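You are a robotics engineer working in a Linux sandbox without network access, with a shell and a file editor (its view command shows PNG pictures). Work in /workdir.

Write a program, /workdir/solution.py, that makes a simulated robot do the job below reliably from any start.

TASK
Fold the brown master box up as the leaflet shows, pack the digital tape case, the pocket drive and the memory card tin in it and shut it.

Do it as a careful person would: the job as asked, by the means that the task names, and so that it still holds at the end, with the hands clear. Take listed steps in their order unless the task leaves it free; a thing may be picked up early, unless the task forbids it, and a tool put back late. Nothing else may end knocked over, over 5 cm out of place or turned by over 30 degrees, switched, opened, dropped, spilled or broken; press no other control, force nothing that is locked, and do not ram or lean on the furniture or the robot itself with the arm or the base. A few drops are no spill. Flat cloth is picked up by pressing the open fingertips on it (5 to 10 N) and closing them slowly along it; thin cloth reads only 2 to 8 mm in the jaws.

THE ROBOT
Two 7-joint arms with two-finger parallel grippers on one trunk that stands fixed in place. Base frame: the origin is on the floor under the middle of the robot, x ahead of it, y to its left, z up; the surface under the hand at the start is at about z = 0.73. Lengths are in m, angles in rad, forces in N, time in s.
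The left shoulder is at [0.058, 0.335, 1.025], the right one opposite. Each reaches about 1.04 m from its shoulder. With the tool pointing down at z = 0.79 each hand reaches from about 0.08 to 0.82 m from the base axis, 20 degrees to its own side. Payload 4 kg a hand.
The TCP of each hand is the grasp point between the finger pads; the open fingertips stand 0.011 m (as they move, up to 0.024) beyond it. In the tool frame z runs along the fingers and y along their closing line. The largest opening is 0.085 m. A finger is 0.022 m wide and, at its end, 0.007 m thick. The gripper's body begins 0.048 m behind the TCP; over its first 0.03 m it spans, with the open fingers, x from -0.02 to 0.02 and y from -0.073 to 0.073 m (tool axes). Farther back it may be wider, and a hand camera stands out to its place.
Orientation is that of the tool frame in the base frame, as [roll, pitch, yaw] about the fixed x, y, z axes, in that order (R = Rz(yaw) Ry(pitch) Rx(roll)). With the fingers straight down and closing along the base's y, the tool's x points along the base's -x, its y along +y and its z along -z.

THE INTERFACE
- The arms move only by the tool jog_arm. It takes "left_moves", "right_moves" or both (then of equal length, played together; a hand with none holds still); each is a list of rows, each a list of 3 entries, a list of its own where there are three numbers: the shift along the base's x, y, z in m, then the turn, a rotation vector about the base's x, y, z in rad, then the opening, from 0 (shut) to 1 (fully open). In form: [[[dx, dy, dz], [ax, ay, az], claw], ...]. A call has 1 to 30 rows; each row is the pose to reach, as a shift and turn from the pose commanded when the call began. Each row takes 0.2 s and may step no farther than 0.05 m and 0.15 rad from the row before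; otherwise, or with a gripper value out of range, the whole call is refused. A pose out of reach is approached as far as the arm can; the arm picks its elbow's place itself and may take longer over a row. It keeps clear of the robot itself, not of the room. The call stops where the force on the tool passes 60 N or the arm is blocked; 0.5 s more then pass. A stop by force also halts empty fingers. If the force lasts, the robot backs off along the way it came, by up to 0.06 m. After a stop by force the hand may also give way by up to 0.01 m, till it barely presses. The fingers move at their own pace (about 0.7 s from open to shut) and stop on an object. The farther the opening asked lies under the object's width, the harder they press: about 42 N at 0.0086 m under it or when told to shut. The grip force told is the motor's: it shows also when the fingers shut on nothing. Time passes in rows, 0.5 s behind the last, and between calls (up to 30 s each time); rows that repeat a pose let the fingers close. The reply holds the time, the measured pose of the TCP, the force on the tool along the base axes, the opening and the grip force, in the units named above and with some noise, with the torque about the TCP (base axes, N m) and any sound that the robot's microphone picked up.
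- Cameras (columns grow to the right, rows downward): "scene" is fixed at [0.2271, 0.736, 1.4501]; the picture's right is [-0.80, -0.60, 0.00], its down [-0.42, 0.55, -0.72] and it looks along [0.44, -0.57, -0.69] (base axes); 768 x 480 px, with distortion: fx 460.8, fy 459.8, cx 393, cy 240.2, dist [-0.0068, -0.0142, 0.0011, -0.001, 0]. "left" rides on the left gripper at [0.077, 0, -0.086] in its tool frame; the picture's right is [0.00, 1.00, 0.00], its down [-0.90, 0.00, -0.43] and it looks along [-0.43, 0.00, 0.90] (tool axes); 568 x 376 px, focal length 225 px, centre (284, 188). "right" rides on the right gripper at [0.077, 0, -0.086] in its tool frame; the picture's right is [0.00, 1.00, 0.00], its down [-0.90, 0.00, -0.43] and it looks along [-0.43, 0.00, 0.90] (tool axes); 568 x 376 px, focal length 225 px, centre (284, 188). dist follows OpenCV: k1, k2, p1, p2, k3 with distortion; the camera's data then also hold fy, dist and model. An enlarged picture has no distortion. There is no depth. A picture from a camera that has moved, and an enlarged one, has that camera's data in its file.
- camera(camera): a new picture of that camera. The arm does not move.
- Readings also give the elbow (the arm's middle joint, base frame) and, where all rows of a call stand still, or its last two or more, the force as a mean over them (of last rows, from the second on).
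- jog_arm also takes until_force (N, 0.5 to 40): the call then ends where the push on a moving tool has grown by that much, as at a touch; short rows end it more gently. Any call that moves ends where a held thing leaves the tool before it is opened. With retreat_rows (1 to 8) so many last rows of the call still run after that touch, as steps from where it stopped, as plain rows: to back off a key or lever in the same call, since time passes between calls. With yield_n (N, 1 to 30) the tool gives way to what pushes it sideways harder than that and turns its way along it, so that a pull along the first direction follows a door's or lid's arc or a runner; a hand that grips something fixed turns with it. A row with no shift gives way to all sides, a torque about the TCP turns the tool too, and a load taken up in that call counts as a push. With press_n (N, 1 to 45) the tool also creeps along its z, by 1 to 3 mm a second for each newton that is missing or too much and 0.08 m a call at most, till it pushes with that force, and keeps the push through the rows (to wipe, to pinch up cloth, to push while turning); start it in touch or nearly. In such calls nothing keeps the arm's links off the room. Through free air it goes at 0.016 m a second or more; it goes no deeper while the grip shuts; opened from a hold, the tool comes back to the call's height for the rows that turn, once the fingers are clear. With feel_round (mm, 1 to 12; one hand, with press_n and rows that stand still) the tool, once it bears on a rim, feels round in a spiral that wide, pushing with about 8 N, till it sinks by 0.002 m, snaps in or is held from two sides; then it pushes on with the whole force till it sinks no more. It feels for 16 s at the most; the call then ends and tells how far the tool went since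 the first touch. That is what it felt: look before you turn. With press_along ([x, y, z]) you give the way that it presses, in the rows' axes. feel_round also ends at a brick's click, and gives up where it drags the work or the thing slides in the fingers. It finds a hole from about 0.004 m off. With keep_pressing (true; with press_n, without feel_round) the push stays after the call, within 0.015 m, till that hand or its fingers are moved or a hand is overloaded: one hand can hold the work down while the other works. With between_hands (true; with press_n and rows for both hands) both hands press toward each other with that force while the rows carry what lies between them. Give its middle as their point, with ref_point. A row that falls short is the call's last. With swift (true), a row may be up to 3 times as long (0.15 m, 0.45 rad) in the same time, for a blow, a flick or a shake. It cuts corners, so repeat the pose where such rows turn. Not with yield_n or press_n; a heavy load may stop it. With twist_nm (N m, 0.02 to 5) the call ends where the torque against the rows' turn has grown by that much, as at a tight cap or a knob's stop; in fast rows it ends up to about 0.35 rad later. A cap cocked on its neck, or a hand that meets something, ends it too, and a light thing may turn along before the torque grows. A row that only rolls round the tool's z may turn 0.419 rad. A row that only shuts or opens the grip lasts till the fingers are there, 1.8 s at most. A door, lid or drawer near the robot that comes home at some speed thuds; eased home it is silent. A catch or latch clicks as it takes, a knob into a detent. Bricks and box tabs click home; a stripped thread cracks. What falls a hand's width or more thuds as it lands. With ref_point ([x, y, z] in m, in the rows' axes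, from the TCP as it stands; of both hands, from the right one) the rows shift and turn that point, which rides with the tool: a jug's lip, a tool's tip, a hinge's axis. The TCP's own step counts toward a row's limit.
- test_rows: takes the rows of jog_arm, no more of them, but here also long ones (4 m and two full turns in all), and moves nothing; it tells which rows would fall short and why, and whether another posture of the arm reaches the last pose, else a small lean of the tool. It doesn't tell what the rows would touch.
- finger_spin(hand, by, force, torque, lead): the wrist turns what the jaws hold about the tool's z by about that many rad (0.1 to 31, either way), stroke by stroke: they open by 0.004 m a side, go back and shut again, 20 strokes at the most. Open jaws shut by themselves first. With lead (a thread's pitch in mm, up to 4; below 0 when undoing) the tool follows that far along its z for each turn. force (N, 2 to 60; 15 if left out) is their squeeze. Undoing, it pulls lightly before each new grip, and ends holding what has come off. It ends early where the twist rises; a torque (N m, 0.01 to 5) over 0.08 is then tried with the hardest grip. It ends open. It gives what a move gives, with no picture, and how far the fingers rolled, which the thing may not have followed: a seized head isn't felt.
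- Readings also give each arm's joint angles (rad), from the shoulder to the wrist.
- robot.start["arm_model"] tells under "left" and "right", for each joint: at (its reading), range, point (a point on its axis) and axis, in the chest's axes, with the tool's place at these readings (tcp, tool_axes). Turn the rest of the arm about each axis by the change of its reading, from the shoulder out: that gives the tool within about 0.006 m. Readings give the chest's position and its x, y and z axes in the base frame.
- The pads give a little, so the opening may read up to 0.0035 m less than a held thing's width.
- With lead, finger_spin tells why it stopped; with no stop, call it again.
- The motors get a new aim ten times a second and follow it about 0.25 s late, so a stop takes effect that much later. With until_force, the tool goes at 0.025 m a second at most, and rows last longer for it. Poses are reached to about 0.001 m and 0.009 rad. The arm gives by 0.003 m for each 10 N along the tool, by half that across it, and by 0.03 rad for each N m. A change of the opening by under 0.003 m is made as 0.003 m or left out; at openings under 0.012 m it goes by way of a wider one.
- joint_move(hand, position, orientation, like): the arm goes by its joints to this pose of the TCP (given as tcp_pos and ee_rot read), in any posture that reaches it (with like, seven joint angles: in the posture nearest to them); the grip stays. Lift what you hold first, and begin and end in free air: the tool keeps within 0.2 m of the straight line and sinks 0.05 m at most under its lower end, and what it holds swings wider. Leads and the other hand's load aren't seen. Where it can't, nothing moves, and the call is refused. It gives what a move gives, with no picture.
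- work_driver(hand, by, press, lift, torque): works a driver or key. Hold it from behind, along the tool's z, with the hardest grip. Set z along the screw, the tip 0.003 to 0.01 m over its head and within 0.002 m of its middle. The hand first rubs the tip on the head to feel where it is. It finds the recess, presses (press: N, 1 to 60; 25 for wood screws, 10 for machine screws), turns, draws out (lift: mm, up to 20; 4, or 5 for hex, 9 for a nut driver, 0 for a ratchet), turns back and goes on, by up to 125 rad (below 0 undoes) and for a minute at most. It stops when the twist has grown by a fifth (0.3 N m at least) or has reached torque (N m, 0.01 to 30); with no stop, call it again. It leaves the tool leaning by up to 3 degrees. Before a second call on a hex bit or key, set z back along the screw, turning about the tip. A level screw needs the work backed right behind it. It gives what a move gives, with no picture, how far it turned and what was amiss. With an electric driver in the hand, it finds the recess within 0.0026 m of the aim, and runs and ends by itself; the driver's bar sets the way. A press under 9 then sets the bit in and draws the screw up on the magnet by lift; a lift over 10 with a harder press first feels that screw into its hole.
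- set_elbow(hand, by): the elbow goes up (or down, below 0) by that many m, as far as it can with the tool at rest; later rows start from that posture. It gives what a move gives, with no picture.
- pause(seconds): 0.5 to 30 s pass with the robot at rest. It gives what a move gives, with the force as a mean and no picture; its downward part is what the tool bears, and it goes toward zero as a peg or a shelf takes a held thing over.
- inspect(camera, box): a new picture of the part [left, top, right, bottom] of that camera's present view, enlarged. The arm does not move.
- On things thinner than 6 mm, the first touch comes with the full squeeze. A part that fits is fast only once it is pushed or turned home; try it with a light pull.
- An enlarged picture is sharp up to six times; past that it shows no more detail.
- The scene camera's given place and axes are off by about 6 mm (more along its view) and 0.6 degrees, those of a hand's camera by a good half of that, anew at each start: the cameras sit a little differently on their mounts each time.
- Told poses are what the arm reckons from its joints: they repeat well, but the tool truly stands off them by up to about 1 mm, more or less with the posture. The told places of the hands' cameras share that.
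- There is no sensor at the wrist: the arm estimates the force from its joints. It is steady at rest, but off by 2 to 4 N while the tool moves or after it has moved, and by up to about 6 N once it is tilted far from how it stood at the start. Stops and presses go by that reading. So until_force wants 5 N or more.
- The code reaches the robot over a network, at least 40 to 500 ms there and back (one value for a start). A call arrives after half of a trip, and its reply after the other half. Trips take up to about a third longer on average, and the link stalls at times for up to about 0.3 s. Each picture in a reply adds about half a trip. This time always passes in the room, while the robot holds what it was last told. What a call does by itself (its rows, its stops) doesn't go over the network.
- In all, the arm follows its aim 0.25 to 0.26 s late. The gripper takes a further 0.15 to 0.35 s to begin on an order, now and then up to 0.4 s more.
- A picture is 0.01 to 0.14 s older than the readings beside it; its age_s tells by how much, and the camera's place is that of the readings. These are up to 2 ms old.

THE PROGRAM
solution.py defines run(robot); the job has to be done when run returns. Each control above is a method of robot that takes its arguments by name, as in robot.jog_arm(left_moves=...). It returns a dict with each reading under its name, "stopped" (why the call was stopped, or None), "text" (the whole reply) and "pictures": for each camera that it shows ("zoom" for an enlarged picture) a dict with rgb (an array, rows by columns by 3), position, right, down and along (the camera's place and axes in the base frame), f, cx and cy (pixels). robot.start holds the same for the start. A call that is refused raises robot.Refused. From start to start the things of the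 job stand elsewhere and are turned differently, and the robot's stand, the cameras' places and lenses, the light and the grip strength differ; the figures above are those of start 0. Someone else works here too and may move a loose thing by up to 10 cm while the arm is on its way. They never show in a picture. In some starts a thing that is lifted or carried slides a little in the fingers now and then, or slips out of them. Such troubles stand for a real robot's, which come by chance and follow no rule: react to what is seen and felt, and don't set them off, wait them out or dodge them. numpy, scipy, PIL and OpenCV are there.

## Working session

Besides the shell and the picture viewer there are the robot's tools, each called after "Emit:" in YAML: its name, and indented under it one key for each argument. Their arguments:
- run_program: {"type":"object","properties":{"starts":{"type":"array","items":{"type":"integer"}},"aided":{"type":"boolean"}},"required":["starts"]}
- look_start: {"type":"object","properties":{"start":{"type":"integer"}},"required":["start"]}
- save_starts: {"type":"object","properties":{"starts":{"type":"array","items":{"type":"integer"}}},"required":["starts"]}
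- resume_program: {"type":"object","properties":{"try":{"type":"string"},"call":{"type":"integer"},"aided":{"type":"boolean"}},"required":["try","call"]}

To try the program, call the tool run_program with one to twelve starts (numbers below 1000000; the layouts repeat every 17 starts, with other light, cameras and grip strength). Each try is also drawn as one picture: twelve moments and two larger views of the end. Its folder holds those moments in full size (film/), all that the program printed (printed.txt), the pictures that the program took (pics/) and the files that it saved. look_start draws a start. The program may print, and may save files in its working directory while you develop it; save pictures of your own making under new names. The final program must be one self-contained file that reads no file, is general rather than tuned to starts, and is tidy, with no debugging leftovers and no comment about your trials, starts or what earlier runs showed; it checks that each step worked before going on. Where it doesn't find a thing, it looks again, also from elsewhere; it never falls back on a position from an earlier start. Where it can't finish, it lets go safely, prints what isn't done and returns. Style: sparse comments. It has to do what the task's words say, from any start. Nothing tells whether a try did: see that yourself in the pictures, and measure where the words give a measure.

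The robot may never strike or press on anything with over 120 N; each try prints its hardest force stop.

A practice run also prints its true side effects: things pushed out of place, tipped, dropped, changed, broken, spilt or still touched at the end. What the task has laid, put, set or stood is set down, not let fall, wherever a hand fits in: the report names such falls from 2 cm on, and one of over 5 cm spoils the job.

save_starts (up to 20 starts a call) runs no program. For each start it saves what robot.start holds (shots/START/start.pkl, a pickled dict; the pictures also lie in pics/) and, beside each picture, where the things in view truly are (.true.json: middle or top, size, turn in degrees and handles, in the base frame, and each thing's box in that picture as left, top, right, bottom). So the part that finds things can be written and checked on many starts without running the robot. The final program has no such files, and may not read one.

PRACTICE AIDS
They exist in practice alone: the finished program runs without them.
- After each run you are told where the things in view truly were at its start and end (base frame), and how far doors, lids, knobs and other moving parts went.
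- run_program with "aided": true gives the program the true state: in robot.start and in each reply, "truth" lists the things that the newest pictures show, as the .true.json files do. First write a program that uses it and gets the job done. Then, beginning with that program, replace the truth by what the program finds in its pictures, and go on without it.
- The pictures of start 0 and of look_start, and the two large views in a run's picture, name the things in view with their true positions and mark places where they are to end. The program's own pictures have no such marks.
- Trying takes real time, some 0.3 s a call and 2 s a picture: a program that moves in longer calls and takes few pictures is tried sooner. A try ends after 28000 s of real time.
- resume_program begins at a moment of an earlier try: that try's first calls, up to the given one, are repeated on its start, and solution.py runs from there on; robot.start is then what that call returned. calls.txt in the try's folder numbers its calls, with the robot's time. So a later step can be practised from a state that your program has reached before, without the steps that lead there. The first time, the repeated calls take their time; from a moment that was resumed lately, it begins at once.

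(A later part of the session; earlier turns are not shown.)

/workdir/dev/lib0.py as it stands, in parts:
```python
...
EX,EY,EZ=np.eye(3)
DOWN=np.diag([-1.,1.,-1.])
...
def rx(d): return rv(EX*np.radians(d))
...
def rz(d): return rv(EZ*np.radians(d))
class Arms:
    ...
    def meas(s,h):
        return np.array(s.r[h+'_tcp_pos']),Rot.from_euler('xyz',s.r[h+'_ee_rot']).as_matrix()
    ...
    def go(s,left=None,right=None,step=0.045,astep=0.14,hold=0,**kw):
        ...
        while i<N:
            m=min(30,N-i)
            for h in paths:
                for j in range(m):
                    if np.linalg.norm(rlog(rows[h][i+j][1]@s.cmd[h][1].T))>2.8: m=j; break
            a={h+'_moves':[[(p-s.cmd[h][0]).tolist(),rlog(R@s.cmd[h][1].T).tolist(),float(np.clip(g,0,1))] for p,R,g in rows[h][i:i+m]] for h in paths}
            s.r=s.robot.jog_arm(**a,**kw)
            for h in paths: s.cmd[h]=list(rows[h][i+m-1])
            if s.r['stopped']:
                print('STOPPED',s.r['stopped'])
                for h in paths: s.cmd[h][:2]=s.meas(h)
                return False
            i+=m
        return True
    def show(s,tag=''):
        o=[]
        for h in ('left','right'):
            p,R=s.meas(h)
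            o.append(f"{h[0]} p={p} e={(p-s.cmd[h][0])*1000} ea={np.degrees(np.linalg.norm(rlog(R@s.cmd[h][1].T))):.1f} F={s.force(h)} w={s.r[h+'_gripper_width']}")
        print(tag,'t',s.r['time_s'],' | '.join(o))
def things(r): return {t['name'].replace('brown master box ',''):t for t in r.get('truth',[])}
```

```bash
cd /workdir; cat runs/003_start1/printed.txt | cut -c1-420 | grep -v -E "^(right_|chest|left_(ee|ft|grip|grasp|elbow))" | head -48; cat runs/003_start1/calls.txt | tr '\n' ';'; ls runs/003_start1/pics | grep png | tr '\n' ' '
```

```text
1.5614538192749023 dict_keys(['stopped', 'text', 'time_s', 'left_tcp_pos', 'left_ee_rot', 'left_force', 'left_ft_torque', 'left_gripper_width', 'left_grasp_force', 'left_joint angles', 'left_elbow', 'left hand out of reach, approached as far as the arm can', 'right_tcp_pos', 'right_ee_rot', 'right_force', 'right_ft_torque', 'right_gripper_width', 'right_grasp_force', 'right_joint angles', 'right_elbow', "left joints 
time_s: 2.0
left_tcp_pos: [0.6089, 0.2519, 1.0275]
left_force: [0.8, 0.0, 1.4]
left_joint angles: [0.016, 0.974, -0.503, 0.464, 0.332, 2.054, 2.866]
left hand out of reach, approached as far as the arm can: row 3 (row 3: joint 6 at its end (1 is at the shoulder); short by 0.006 m and 0.017 rad)
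left joints allow a turn about the tool's z of: [0.175, -6.109]
 t 2.0 l p=[0.6089 0.2519 1.0275] e=[-42.174  -20.6546 -11.7283] ea=7.4 F=[0.8 0.  1.4] w=0.0852 | r p=[ 0.4895 -0.2364  1.0182] e=[0.1 0.1 0.1] ea=0.1 F=[ 0.2 -0.3  0.7] w=0.0852
dict_keys(['stopped', 'text', 'taken', 'truth', 'pictures']) taken
dict_keys(['brown master box', 'digital tape case', 'inside', 'pocket drive', 'memory card tin', 'back wall', 'left back ear', 'masters board', 'left side', 'right back ear', 'right side', 'lid', 'front wall', 'left lid wing', 'wall top', 'right lid wing'])
 t 15.2 l p=[0.5751 0.2117 0.7897] e=[-44.9  19.7  -0.3] ea=7.7 F=[0.  0.7 1.7] w=0.0 | r p=[ 0.4894 -0.2365  1.0182] e=[0.  0.  0.1] ea=0.1 F=[-0.6 -0.6  0. ] w=0.0852
STOPPED stopped in row 2 (left hand): the force on the tool changed by as much as was asked; the commanded pose now lies on the row's line, as far along as the tool got
 t 17.6 l p=[0.5748 0.2111 0.7577] e=[0. 0. 0.] ea=0.0 F=[ 1.3 -0.3  3.4] w=0.0 | r p=[ 0.4894 -0.2365  1.0181] e=[0. 0. 0.] ea=0.0 F=[-0.5 -0.6  0.1] w=0.0852
time_s: 17.6
left_tcp_pos: [0.5748, 0.2111, 0.7577]
left_force: [1.3, -0.3, 3.4]
left_joint angles: [-0.178, 0.944, -0.707, 1.688, 0.951, 0.744, 2.126]
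left joints allow a turn about the tool's z of: [1.047, -6.283]
stopped in row 2 (left hand): the force on the tool changed by as much as was asked; the commanded pose now lies on the row's line, as far along as the tool got
 t 19.4 l p=[0.575  0.2112 0.7578] e=[0.2 0.1 0.1] ea=0.1 F=[ 1.5 -0.6  2.6] w=0.0 | r p=[ 0.4894 -0.2365  1.0181] e=[0. 0. 0.] ea=0.0 F=[-0.6 -0.8  0.1] w=0.0852
 t 20.9 l p=[0.6206 0.1933 0.7802] e=[0.6 1.3 0.2] ea=0.3 F=[-0.2  0.   0.3] w=0.0 | r p=[ 0.4894 -0.2364  1.0181] e=[0.  0.1 0. ] ea=0.1 F=[-0.5 -0.7  0.1] w=0.0852
 t 23.2 l p=[0.6207 0.1928 0.7804] e=[0.7 0.8 0.4] ea=0.2 F=[0.4 0.9 1. ] w=0.0848 | r p=[ 0.4894 -0.2365  1.0181] e=[0. 0. 0.] ea=0.0 F=[-0.7 -0.7  0.1] w=0.0852
STOPPED stopped in row 2 (left hand): the force on the tool changed by as much as was asked; the commanded pose now lies on the row's line, as far along as the tool got
 t 25.7 l p=[0.6202 0.1929 0.7437] e=[0. 0. 0.] ea=0.0 F=[0.6 0.4 2.6] w=0.0852 | r p=[ 0.4894 -0.2365  1.0181] e=[0. 0. 0.] ea=0.0 F=[-0.5 -1.1  0.2] w=0.0852
time_s: 25.7
left_tcp_pos: [0.6202, 0.1929, 0.7437]
left_force: [0.6, 0.4, 2.6]
left_joint angles: [-0.127, 1.112, -0.759, 1.332, 0.813, 1.016, 2.349]
left joints allow a turn about the tool's z of: [0.873, -6.283]
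stopped in row 2 (left hand): the force on the tool changed by as much as was asked; the commanded pose now lies on the row's line, as far along as the tool got
 t 27.4 l p=[0.6204 0.1928 0.7438] e=[ 0.2 -0.1  0.1] ea=0.1 F=[0.6 0.2 2.1] w=0.0848 | r p=[ 0.4894 -0.2365  1.0181] e=[0. 0. 0.] ea=0.0 F=[-0.6 -1.1  0.2] w=0.0852
 t 28.7 l p=[0.6199 0.1916 0.7804] e=[-0.1 -0.4  0.4] ea=0.6 F=[ 0.5 -0.1  1.2] w=0.0848 | r p=[ 0.4895 -0.2365  1.0181] e=[0.1 0.  0. ] ea=0.0 F=[-0.8 -1.4  0.2] w=0.0852
1 2.0 s jog_arm;2 2.3 s camera;3 4.9 s jog_arm;4 5.1 s inspect;5 5.5 s inspect;6 7.2 s jog_arm;7 7.5 s inspect;8 7.8 s inspect;9 9.6 s jog_arm;10 9.8 s inspect;11 10.1 s inspect;12 11.8 s jog_arm;13 12.0 s inspect;14 12.4 s inspect;15 15.2 s jog_arm;16 17.6 s jog_arm;17 19.4 s pause;18 19.6 s camera;19 20.9 s jog_arm;20 23.2 s jog_arm;21 25.7 s jog_arm;22 27.4 s pause;23 27.7 s camera;24 28.7 s jog_arm;000_left.png 000_right.png 000_scene.png 002_left.png 004_zoom.png 006_zoom.png 008_zoom.png 009_zoom.png 011_zoom.png 012_zoom.png 015_zoom.png 016_zoom.png 021_scene.png 027_scene.png 
```

View /workdir/runs/003_start1/film.png

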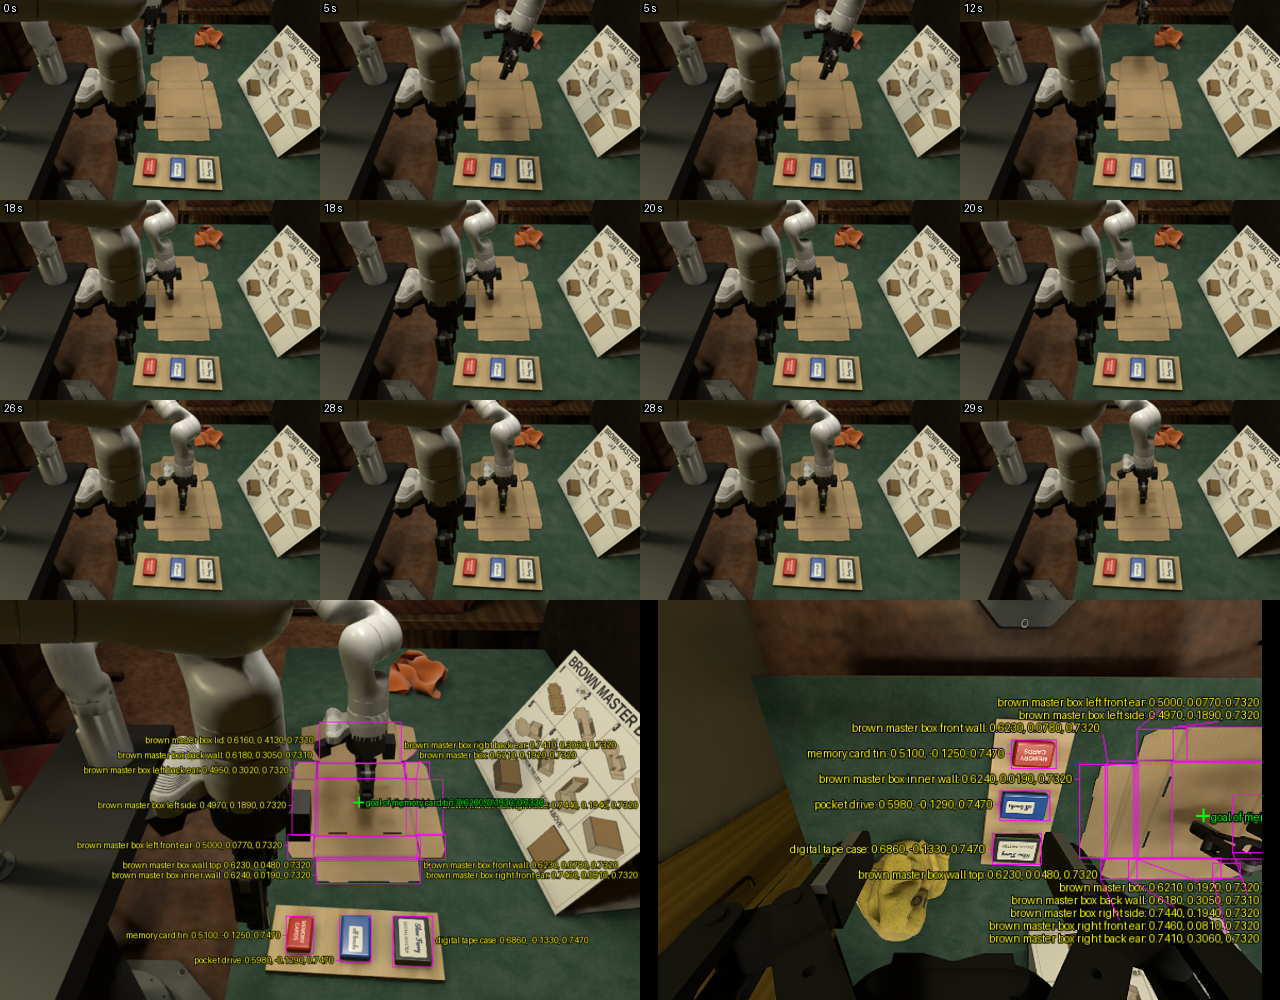

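```bash
cd /workdir; head -1 runs/003_start1/printed.txt | cut -c400-; cat > dev/util.py <<'E'
import numpy as np, cv2, json
from PIL import Image
def load(path):
    d=json.load(open(path.replace('.png','.json')))
    d={k:(np.array(v) if isinstance(v,list) else v) for k,v in d.items()}
    d['rgb']=np.array(Image.open(path).convert('RGB')); return d
def project(pic,P):
    d=np.asarray(P)-pic['position']
    z=d@pic['along']; x=d@pic['right']/z; y=d@pic['down']/z
    if 'dist' in pic:
        k1,k2,p1,p2,k3=pic['dist']; r2=x*x+y*y; k=1+k1*r2+k2*r2**2+k3*r2**3
        x,y=x*k+2*p1*x*y+p2*(r2+2*x*x), y*k+p1*(r2+2*y*y)+2*p2*x*y
    return np.stack([pic['cx']+pic['f']*x,pic['cy']+pic.get('fy',pic['f'])*y],-1)
def rect(pic,c,yaw,xr,yr,res,z):
    a=np.radians(yaw)
    Y,X=np.meshgrid(np.arange(yr[0],yr[1],res),np.arange(xr[0],xr[1],res))
    P=np.stack([c[0]+X*np.cos(a)-Y*np.sin(a),c[1]+X*np.sin(a)+Y*np.cos(a),X*0+z],-1)
    uv=project(pic,P).astype(np.float32)-0.5
    return cv2.remap(pic['rgb'],uv[...,0],uv[...,1],cv2.INTER_CUBIC)
E
python3 -c "
import sys; sys.path.insert(0,'dev')
from util import *
import glob
acc=None
for f in sorted(glob.glob('runs/003_start1/pics/*zoom.png')):
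    p=load(f); print(f,p['position'],p['along'],p['f'],p['cx'],p['cy'])
    r=rect(p,[0.62,0.192],1.0,[-0.17,0.17],[-0.22,0.38],0.00033333,0.733)
    if acc is None: acc=r
    else:
        m=acc.sum(-1)==0; m=cv2.dilate(m.astype(np.uint8),np.ones((7,7)))>0; acc[m]=r[m]
Image.fromarray(acc).save('v/r.png')
"
```

```text
elbow', "left joints allow a turn about the tool's z of", 'chest position', 'chest axes', 'truth', 'pictures']) dict_keys([])
runs/003_start1/pics/004_zoom.png [0.5624 0.0922 1.0836] [ 0.1385 -0.0061 -0.9904] 639.6 284.0 335.7
runs/003_start1/pics/006_zoom.png [0.5623 0.0923 1.0837] [ 0.1387 -0.0061 -0.9903] 639.6 284.0 40.3
runs/003_start1/pics/008_zoom.png [0.5598 0.2123 1.0833] [ 0.1388 -0.0058 -0.9903] 639.6 284.0 335.7
runs/003_start1/pics/009_zoom.png [0.5599 0.2122 1.0832] [ 0.1386 -0.0058 -0.9903] 639.6 284.0 40.3
runs/003_start1/pics/011_zoom.png [0.5587 0.3319 1.084 ] [ 0.1371 -0.003  -0.9906] 639.6 284.0 335.7
runs/003_start1/pics/012_zoom.png [0.5587 0.3318 1.084 ] [ 0.137  -0.003  -0.9906] 639.6 284.0 40.3
runs/003_start1/pics/015_zoom.png [0.556  0.452  1.0832] [ 0.1377 -0.0037 -0.9905] 639.6 284.0 335.7
runs/003_start1/pics/016_zoom.png [0.556  0.4519 1.0833] [ 0.1378 -0.0034 -0.9905] 639.6 284.0 40.3
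```

View /workdir/v/r.png

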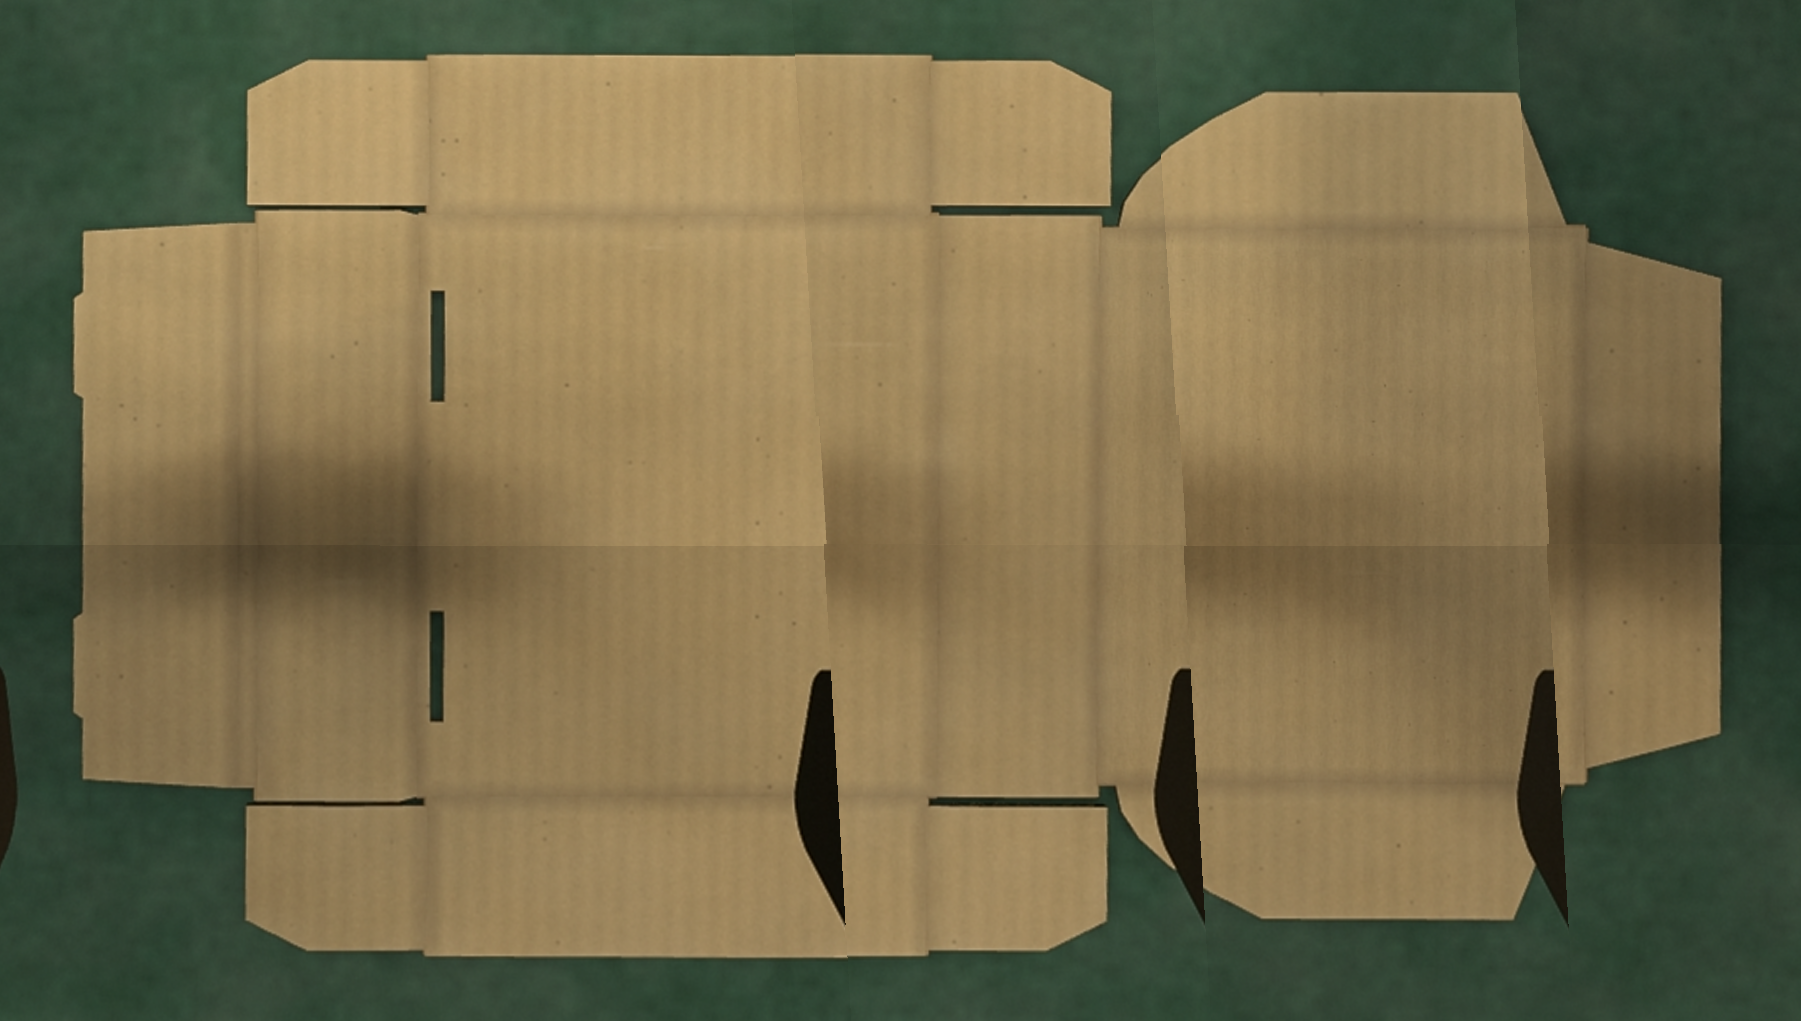

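```bash
cd /workdir; python3 - <<'E'
s=open('dev/lib0.py').read()
s=s.replace("""            if s.r['stopped']:
                print('STOPPED',s.r['stopped'])
""","""            short=[k+': '+str(v) for k,v in s.r.items() if 'reach' in k or 'short' in k]
            if s.r['stopped'] or short:
                print('STOPPED',(s.r['stopped'] or '')[:110],short)
""")
s+='''
def angles(robot,cam='scene',tag=''):
    r=robot.camera(camera=cam); T=things(r)
    b=T.get('brown master box',{})
    print(tag,'box',b.get('centre'),b.get('yaw'),b.get('tilt'),{k:v['now'] for k,v in T.items() if 'now' in v and abs(v['now'])>0.9})
    return T
'''
open('dev/lib0.py','w').write(s)
E
cat > dev/e2.py <<'E'
def run(robot):
    A=Arms(robot)
    # right camera looks along +y at the left hand
    Rr=rx(64.5)@rz(90)@DOWN
    A.go(left=[([0.5,0.25,0.86],DOWN,0)],right=[([0.5,-0.05,0.93],rz(90)@DOWN,1),([0.5,-0.02,0.96],Rr,1)],hold=3); A.show()
    robot.camera(camera='right'); robot.inspect(camera='right',box=[184,120,384,290])
    A.go(left=[(None,rz(90)@DOWN,0)],hold=2); A.show()
    robot.camera(camera='right'); robot.inspect(camera='right',box=[184,120,384,290])
    A.go(left=[(None,None,1)],hold=4); A.show()
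    robot.camera(camera='right'); robot.inspect(camera='right',box=[184,120,384,290])
E
cat dev/lib0.py dev/e2.py > solution.py
```

```text
(no output)
```

Emit:
run_program:
  starts: [1]
  aided: true

```text
start 1: the program ran to its end; ended at 11 s after 9 calls; force stops 0; side effects: none; picture: runs/004_start1/film.png
truly, at the start (base frame, m): brown master box middle [0.62, 0.192, 0.731], turned 1.0 degrees; digital tape case middle [0.686, -0.133, 0.747], turned -92.0 degrees; brown master box inside top [0.62, 0.193, 0.733], turned 1.0 degrees; pocket drive middle [0.598, -0.129, 0.747], turned -92.0 degrees; memory card tin middle [0.51, -0.125, 0.747], turned -92.0 degrees; brown master box left side middle [0.497, 0.189, 0.731], turned to 0.0 degrees (shut 90.0, open 0.0); brown master box left back ear middle [0.495, 0.302, 0.731], turned to 0.0 degrees (shut 90.0, open 0.0); brown master box left front ear middle [0.499, 0.077, 0.731], turned to -0.0 degrees (shut 90.0, open 0.0); brown master box back wall middle [0.618, 0.305, 0.731], turned to -0.0 degrees (shut 90.0, open 0.0); brown master box front wall middle [0.622, 0.078, 0.731], turned to -0.0 degrees (shut 90.0, open 0.0); masters board middle [0.598, -0.129, 0.734], turned -92.0 degrees; brown master box wall top middle [0.623, 0.049, 0.731], turned to -0.0 degrees (shut 90.0, open 0.0); brown master box left lid wing middle [0.504, 0.414, 0.731], turned to 0.0 degrees (shut 90.0, open 0.0); brown master box inner wall middle [0.623, 0.019, 0.731], turned to -0.0 degrees (shut 90.0, open 0.0); brown master box right side middle [0.743, 0.194, 0.731], turned to 0.0 degrees (shut 90.0, open 0.0); brown master box lid middle [0.616, 0.413, 0.731], turned to 0.0 degrees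 (shut 90.0, open 0.0)
truly, at the end (base frame, m): brown master box middle [0.62, 0.192, 0.731], turned 1.0 degrees; digital tape case middle [0.686, -0.133, 0.747], turned -92.0 degrees; brown master box inside top [0.62, 0.193, 0.733], turned 1.0 degrees; pocket drive middle [0.598, -0.129, 0.747], turned -92.0 degrees; memory card tin middle [0.51, -0.125, 0.747], turned -92.0 degrees; brown master box left back ear middle [0.495, 0.302, 0.731], turned to 0.0 degrees (shut 90.0, open 0.0); brown master box left side middle [0.497, 0.189, 0.731], turned to 0.0 degrees (shut 90.0, open 0.0); brown master box back wall middle [0.618, 0.305, 0.731], turned to -0.0 degrees (shut 90.0, open 0.0); brown master box left lid wing middle [0.504, 0.414, 0.731], turned to 0.0 degrees (shut 90.0, open 0.0); brown master box left front ear middle [0.499, 0.077, 0.731], turned to -0.0 degrees (shut 90.0, open 0.0); masters board middle [0.598, -0.129, 0.734], turned -92.0 degrees; brown master box lid middle [0.616, 0.413, 0.731], turned to 0.0 degrees (shut 90.0, open 0.0); brown master box front wall middle [0.622, 0.078, 0.731], turned to -0.0 degrees (shut 90.0, open 0.0); brown master box inner wall middle [0.623, 0.019, 0.731], turned to -0.0 degrees (shut 90.0, open 0.0); brown master box wall top middle [0.623, 0.049, 0.731], turned to -0.0 degrees (shut 90.0, open 0.0); brown master box right back ear middle [0.741, 0.306, 0.731], turned to 0.0 degrees (shut 90.0, open 0.0)
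truly, parts that move: brown master box left side turns from 90 (shut) to 0 (open) degrees: 0 at the start, 0 to 0 on the way, 0 at the end; brown master box left back ear turns from 90 (shut) to 0 (open) degrees: 0 at the start, 0 to 0 on the way, 0 at the end; brown master box left front ear turns from 90 (shut) to 0 (open) degrees: -0 at the start, -0 to -0 on the way, -0 at the end; brown master box back wall turns from 90 (shut) to 0 (open) degrees: -0 at the start, -0 to -0 on the way, -0 at the end; brown master box front wall turns from 90 (shut) to 0 (open) degrees: -0 at the start, -0 to -0 on the way, -0 at the end; brown master box wall top turns from 90 (shut) to 0 (open) degrees: -0 at the start, -0 to -0 on the way, -0 at the end; brown master box left lid wing turns from 90 (shut) to 0 (open) degrees: 0 at the start, 0 to 0 on the way, 0 at the end; brown master box inner wall turns from 90 (shut) to 0 (open) degrees: -0 at the start, -0 to -0 on the way, -0 at the end
STOPPED  ['right hand out of reach, approached as far as the arm can: row 11 (row 11: joint 6, 7 at its end (1 is at the shoulder); short by 0.004 m and 0.035 rad)']
 t 3.1 l p=[0.5008 0.2463 0.8713] e=[0. 0. 0.] ea=0.0 F=[0.5 0.1 2.8] w=0.0064 | r p=[ 0.4977 -0.0691  0.9387] e=[0. 0. 0.] ea=0.0 F=[ 0.6 -1.   0.4] w=0.0852
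 t 7.3 l p=[0.5007 0.246  0.8713] e=[-0.1 -0.3  0. ] ea=0.3 F=[1.3 0.3 2. ] w=0.0 | r p=[ 0.4976 -0.0691  0.9387] e=[-0.1  0.   0. ] ea=0.3 F=[ 0.3 -1.3  0.7] w=0.0852
 t 10.6 l p=[0.5007 0.2461 0.8712] e=[-0.1 -0.2 -0.1] ea=0.3 F=[1.4 0.2 1.9] w=0.0852 | r p=[ 0.4976 -0.0691  0.9387] e=[-0.1  0.   0. ] ea=0.3 F=[ 0.3 -1.3  0.6] w=0.0852
```

```bash
cd /workdir; python3 -c "
import sys; sys.path.insert(0,'dev')
from util import *
import glob
fs=sorted(glob.glob('runs/004_start1/pics/00[1-9]*right.png')+glob.glob('runs/004_start1/pics/01*right.png'));print(fs)
out=[]
for f in fs:
    p=load(f); print(p['position'],p['along'])
    # plane y=0.246 through the tool axis
    Z,X=np.meshgrid(np.arange(0.20,-0.04,-0.00033333),np.arange(-0.11,0.11,0.00033333),indexing='ij')
    P=np.stack([0.5007+X,0*X+0.246,0.8713+Z],-1)
    uv=project(p,P).astype(np.float32)-0.5
    r=cv2.remap(p['rgb'],uv[...,0],uv[...,1],cv2.INTER_CUBIC)
    r=(255*(r/255.)**0.5).astype(np.uint8)
    for z in range(-20,200,20): cv2.line(r,(0,600-z*3),(10,600-z*3),(255,255,0)); cv2.putText(r,str(z),(12,605-z*3),0,0.4,(255,255,0))
    for x in range(-100,101,20): cv2.line(r,(330+x*3,710),(330+x*3,720),(255,255,0)); cv2.putText(r,str(x),(320+x*3,705),0,0.4,(255,255,0))
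    out.append(r)
Image.fromarray(np.hstack(out)).save('v/r.png')
"
```

```text
['runs/004_start1/pics/002_right.png', 'runs/004_start1/pics/006_right.png', 'runs/004_start1/pics/009_right.png']
[ 0.485  -0.1449  1.0237] [ 0.0713  0.4245 -0.9027]
[ 0.485  -0.1449  1.0237] [ 0.0719  0.4233 -0.9031]
[ 0.485  -0.1448  1.0237] [ 0.0719  0.4234 -0.9031]
```

View /workdir/v/r.png

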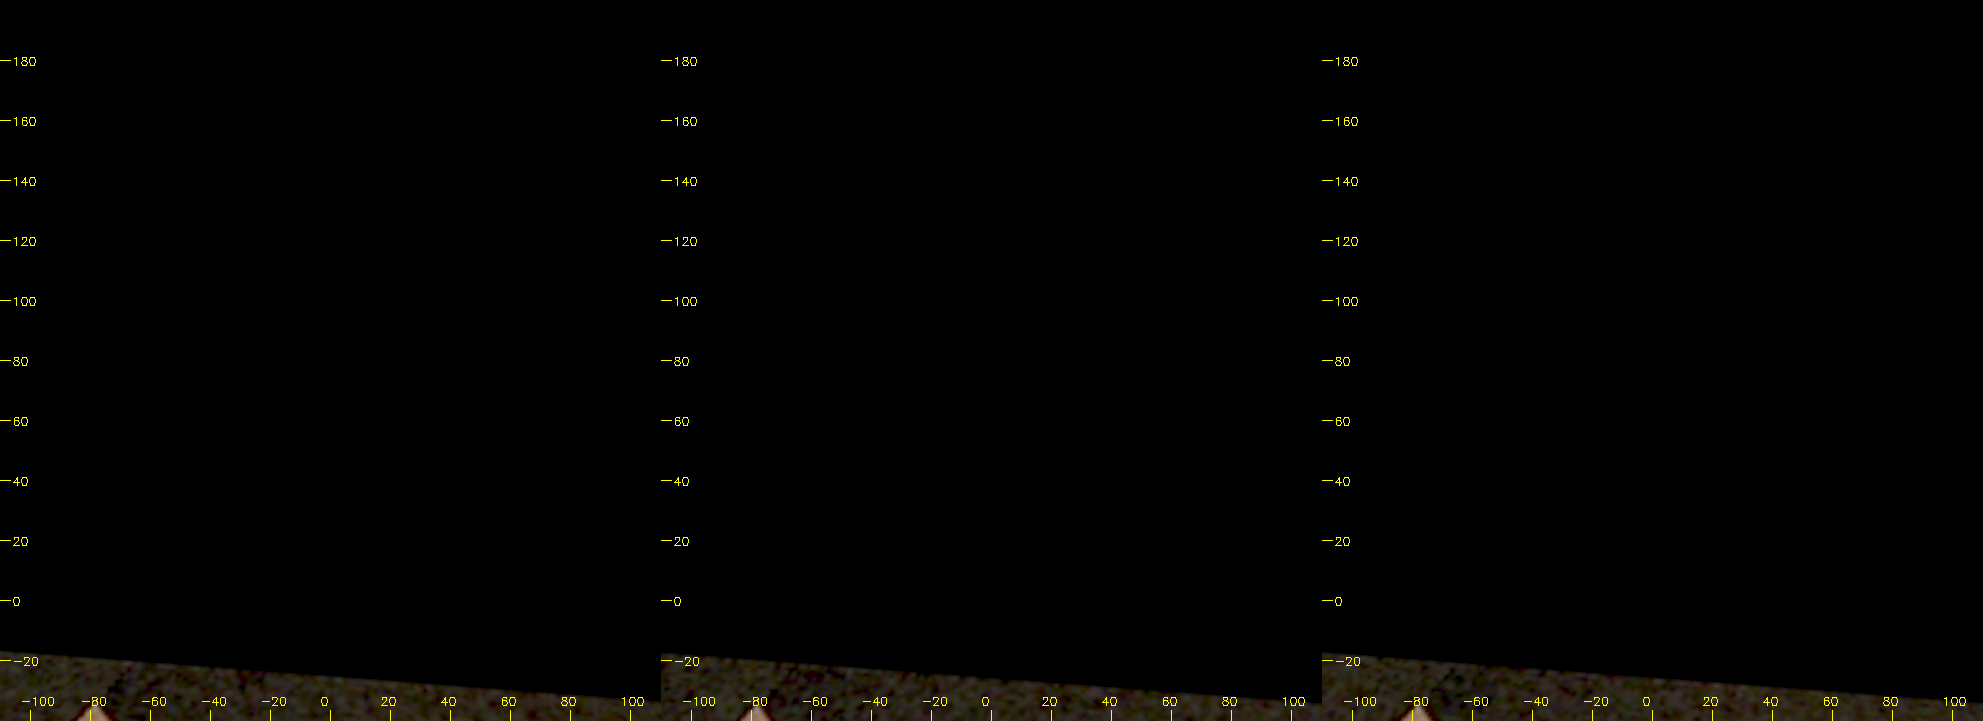

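```bash
cd /workdir; cat > dev/e2.py <<'E'
def run(robot):
    A=Arms(robot)
    Rr=rz(20)@rx(80)@DOWN
    A.go(left=[([0.5,0.25,0.86],DOWN,0)],right=[([0.55,-0.02,0.90],Rr,1)],hold=3); A.show()
    robot.inspect(camera='right',box=[184,120,384,290]);robot.camera(camera='right')
    A.go(left=[(None,rz(90)@DOWN,0)],hold=2); A.show()
    robot.camera(camera='right')
    A.go(left=[(None,None,1)],hold=4); A.show()
    robot.camera(camera='right')
E
cat dev/lib0.py dev/e2.py > solution.py
```

```text
(no output)
```

Emit:
run_program:
  starts: [1]

```text
start 1: the program ran to its end; ended at 11 s after 7 calls; force stops 0; side effects: none; picture: runs/005_start1/film.png
truly, at the start (base frame, m): brown master box middle [0.62, 0.192, 0.731], turned 1.0 degrees; digital tape case middle [0.686, -0.133, 0.747], turned -92.0 degrees; brown master box inside top [0.62, 0.193, 0.733], turned 1.0 degrees; pocket drive middle [0.598, -0.129, 0.747], turned -92.0 degrees; memory card tin middle [0.51, -0.125, 0.747], turned -92.0 degrees; brown master box left side middle [0.497, 0.189, 0.731], turned to 0.0 degrees (shut 90.0, open 0.0); brown master box left back ear middle [0.495, 0.302, 0.731], turned to 0.0 degrees (shut 90.0, open 0.0); brown master box left front ear middle [0.499, 0.077, 0.731], turned to -0.0 degrees (shut 90.0, open 0.0); brown master box back wall middle [0.618, 0.305, 0.731], turned to -0.0 degrees (shut 90.0, open 0.0); brown master box front wall middle [0.622, 0.078, 0.731], turned to -0.0 degrees (shut 90.0, open 0.0); masters board middle [0.598, -0.129, 0.734], turned -92.0 degrees; brown master box wall top middle [0.623, 0.049, 0.731], turned to -0.0 degrees (shut 90.0, open 0.0); brown master box left lid wing middle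 [0.504, 0.414, 0.731], turned to 0.0 degrees (shut 90.0, open 0.0); brown master box inner wall middle [0.623, 0.019, 0.731], turned to -0.0 degrees (shut 90.0, open 0.0); brown master box right side middle [0.743, 0.194, 0.731], turned to 0.0 degrees (shut 90.0, open 0.0); brown master box lid middle [0.616, 0.413, 0.731], turned to 0.0 degrees (shut 90.0, open 0.0)
truly, at the end (base frame, m): brown master box middle [0.62, 0.192, 0.731], turned 1.0 degrees; digital tape case middle [0.686, -0.133, 0.747], turned -92.0 degrees; brown master box inside top [0.62, 0.193, 0.733], turned 1.0 degrees; pocket drive middle [0.598, -0.129, 0.747], turned -92.0 degrees; memory card tin middle [0.51, -0.125, 0.747], turned -92.0 degrees; brown master box left back ear middle [0.495, 0.302, 0.731], turned to 0.0 degrees (shut 90.0, open 0.0); brown master box left side middle [0.497, 0.189, 0.731], turned to 0.0 degrees (shut 90.0, open 0.0); brown master box back wall middle [0.618, 0.305, 0.731], turned to -0.0 degrees (shut 90.0, open 0.0); brown master box inner wall middle [0.623, 0.019, 0.731], turned to -0.0 degrees (shut 90.0, open 0.0); brown master box wall top middle [0.623, 0.049, 0.731], turned to -0.0 degrees (shut 90.0, open 0.0); brown master box left front ear middle [0.499, 0.077, 0.731], turned to -0.0 degrees (shut 90.0, open 0.0); masters board middle [0.598, -0.129, 0.734], turned -92.0 degrees; brown master box front wall middle [0.622, 0.078, 0.731], turned to -0.0 degrees (shut 90.0, open 0.0); brown master box left lid wing middle [0.504, 0.414, 0.731], turned to 0.0 degrees (shut 90.0, open 0.0); brown master box lid middle [0.616, 0.413, 0.731], turned to 0.0 degrees (shut 90.0, open 0.0); brown master box right front ear middle [0.745, 0.081, 0.731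], turned to -0.0 degrees (shut 90.0, open 0.0)
truly, parts that move: brown master box left side turns from 90 (shut) to 0 (open) degrees: 0 at the start, 0 to 0 on the way, 0 at the end; brown master box left back ear turns from 90 (shut) to 0 (open) degrees: 0 at the start, 0 to 0 on the way, 0 at the end; brown master box left front ear turns from 90 (shut) to 0 (open) degrees: -0 at the start, -0 to -0 on the way, -0 at the end; brown master box back wall turns from 90 (shut) to 0 (open) degrees: -0 at the start, -0 to -0 on the way, -0 at the end; brown master box front wall turns from 90 (shut) to 0 (open) degrees: -0 at the start, -0 to -0 on the way, -0 at the end; brown master box wall top turns from 90 (shut) to 0 (open) degrees: -0 at the start, -0 to -0 on the way, -0 at the end; brown master box left lid wing turns from 90 (shut) to 0 (open) degrees: 0 at the start, 0 to 0 on the way, 0 at the end; brown master box inner wall turns from 90 (shut) to 0 (open) degrees: -0 at the start, -0 to -0 on the way, -0 at the end
 t 3.5 l p=[0.4999 0.2501 0.8601] e=[-0.1  0.1  0.1] ea=0.2 F=[-0.3 -0.9  1.6] w=0.0 | r p=[ 0.5499 -0.02    0.8994] e=[-0.1 -0.  -0.6] ea=0.1 F=[-2.1 -1.2 -0.1] w=0.0852
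 t 7.7 l p=[0.5007 0.25   0.8602] e=[0.7 0.  0.2] ea=0.2 F=[ 0.1 -0.4  1.8] w=0.0 | r p=[ 0.5498 -0.02    0.8995] e=[-0.2 -0.  -0.5] ea=0.0 F=[-2.3 -1.2 -0.1] w=0.0852
 t 10.5 l p=[0.5008 0.25   0.8602] e=[0.8 0.  0.2] ea=0.1 F=[ 0.2 -0.4  1.7] w=0.0848 | r p=[ 0.5498 -0.02    0.8995] e=[-0.2 -0.  -0.5] ea=0.0 F=[-2.1 -1.  -0.1] w=0.0852
```

```bash
cd /workdir; python3 -c "
import sys; sys.path.insert(0,'dev')
from util import *
import glob
fs=sorted(glob.glob('runs/005_start1/pics/*right.png'))[1:];print(fs)
out=[]
for f in fs:
    p=load(f); print(p['position'],p['along'])
    Z,X=np.meshgrid(np.arange(0.20,-0.04,-0.00033333),np.arange(-0.11,0.11,0.00033333),indexing='ij')
    P=np.stack([0.5+X,0*X+0.25,0.86+Z],-1)
    uv=project(p,P).astype(np.float32)-0.5
    r=cv2.remap(p['rgb'],uv[...,0],uv[...,1],cv2.INTER_CUBIC)
    r=(255*(r/255.)**0.5).astype(np.uint8)
    for z in range(-20,200,20): cv2.line(r,(0,600-z*3),(10,600-z*3),(255,255,0)); cv2.putText(r,str(z),(12,605-z*3),0,0.4,(255,255,0))
    for x in range(-100,101,20): cv2.line(r,(330+x*3,710),(330+x*3,720),(255,255,0)); cv2.putText(r,str(x),(320+x*3,705),0,0.4,(255,255,0))
    out.append(r)
Image.fromarray(np.hstack(out)).save('v/r.png')
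"
```

```text
['runs/005_start1/pics/003_right.png', 'runs/005_start1/pics/006_right.png', 'runs/005_start1/pics/008_right.png']
[ 0.5062 -0.1249  0.9136] [ 0.0997  0.9828 -0.1557]
[ 0.5062 -0.1249  0.9135] [ 0.0996  0.9828 -0.1556]
[ 0.5062 -0.1249  0.9135] [ 0.0997  0.9828 -0.1556]
```

View /workdir/v/r.png

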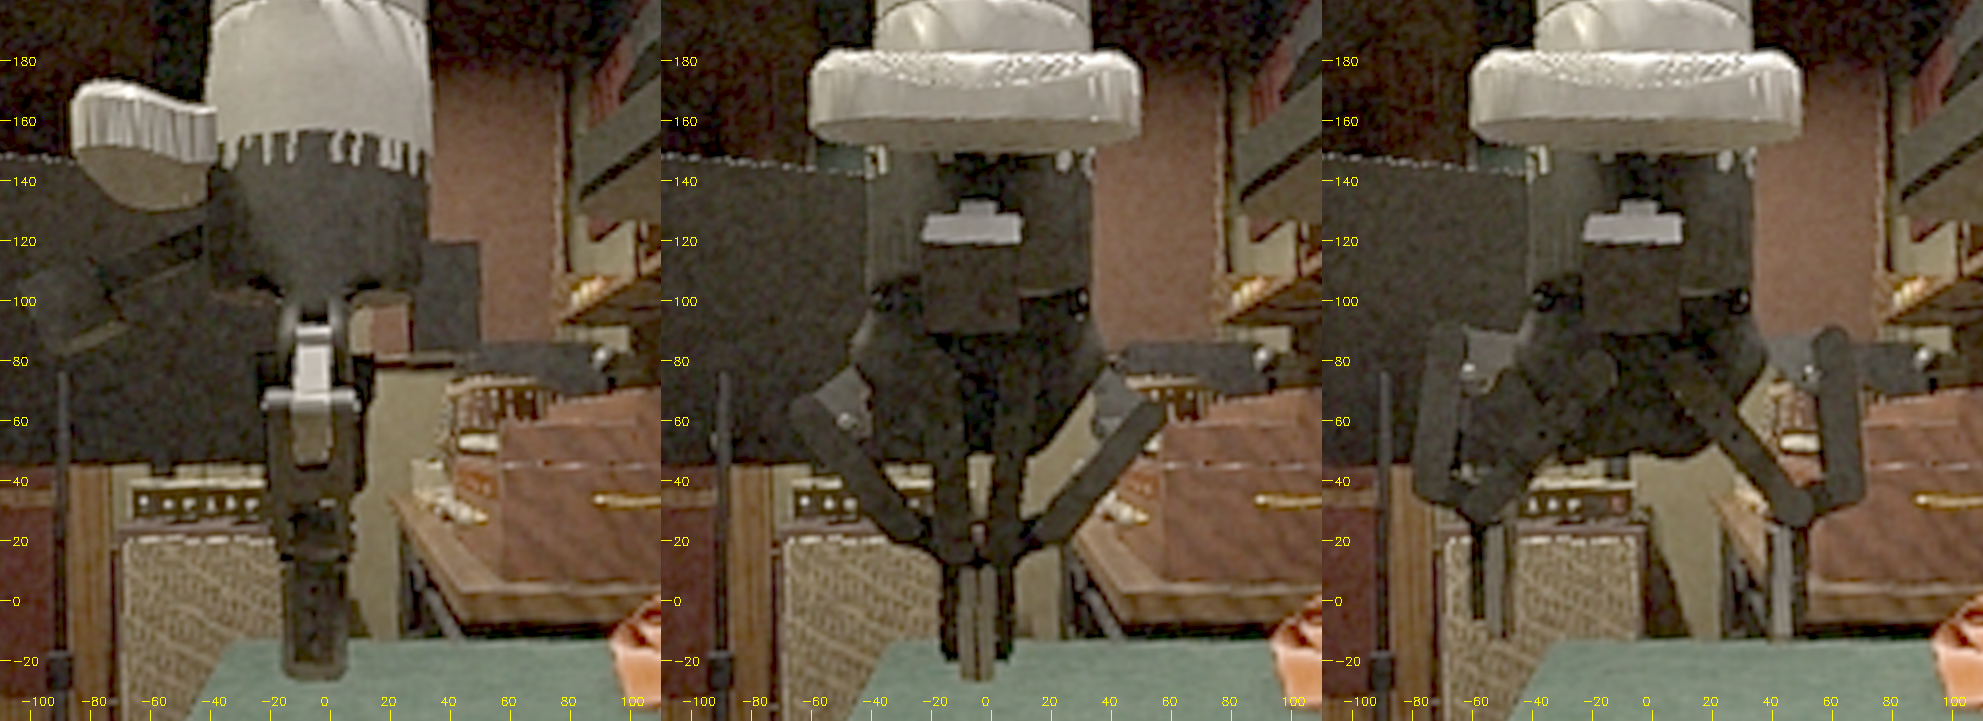

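```bash
cd /workdir; cat >> dev/lib0.py <<'E'
TIP=0.0245
class Frame:
    def __init__(s,c,yaw): s.c=np.array([c[0],c[1],0.73]); s.B=rz(yaw); s.yaw=yaw
    def P(s,p): return s.c+s.B@(np.array(p,float)/1000)
    def tip(s,p,R,g=0,off=(0,0,24.5)):
        R=s.B@R@DOWN
        return (s.P(p)-R@(np.array(off)/1000),R,g)
    def loc(s,A,h,off=(0,0,24.5)):
        p,R=A.meas(h); return s.B.T@(p+R@(np.array(off)/1000)-s.c)*1000
def tframe(T):
    b=T['brown master box']; return Frame(b['centre'],b['yaw'])
E
cat > dev/e3.py <<'E'
def run(robot):
    A=Arms(robot); F=tframe(things(robot.start))
    Rh=rx(30); Rp=np.eye(3)
    A.go(left=[F.tip([-175,50,120],Rp)],right=[F.tip([0,-50,150],Rh)],hold=2)
    A.go(left=[F.tip([-168,50,10],Rp)],right=[F.tip([0,-50,15],Rh)],hold=2); A.show()
    A.go(right=[F.tip([0,-50,-5],Rh)],until_force=6); print(F.loc(A,'right'))
    p,R,g=A.cmd['right']; A.go(right=[(p-EZ*0.004,R,g)],hold=2); A.show()
    A.go(left=[F.tip([-168,50,-5],Rp)],until_force=5); q=F.loc(A,'left'); print(q); A.show()
    z0=q[2]+1.0
    A.go(left=[F.tip([-168,50,z0],Rp)],hold=2); A.show()
    A.go(left=[F.tip([-150,50,z0],Rp)],until_force=5,step=0.002); q=F.loc(A,'left'); print(q); A.show()
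    L=-96.5-11-q[0]-0.7; print('L',L)
    def arc(a): return F.tip([-96.5-11-L*np.cos(np.radians(a)),50,z0+L*np.sin(np.radians(a))],Rp)
    A.go(left=[arc(0)],hold=2); A.show()
    for a0,a1 in ((0,10),(10,25),(25,45)):
        A.go(left=[arc(a) for a in np.linspace(a0,a1,5)[1:]],hold=2); A.show(); angles(robot,'left',a1)
    A.go(left=[F.tip([-175,50,40],Rp)],hold=2); A.show(); angles(robot,'left','rel')
    robot.pause(seconds=10); angles(robot,'left','rel')
E
cat dev/lib0.py dev/e3.py > solution.py
```

```text
(no output)
```

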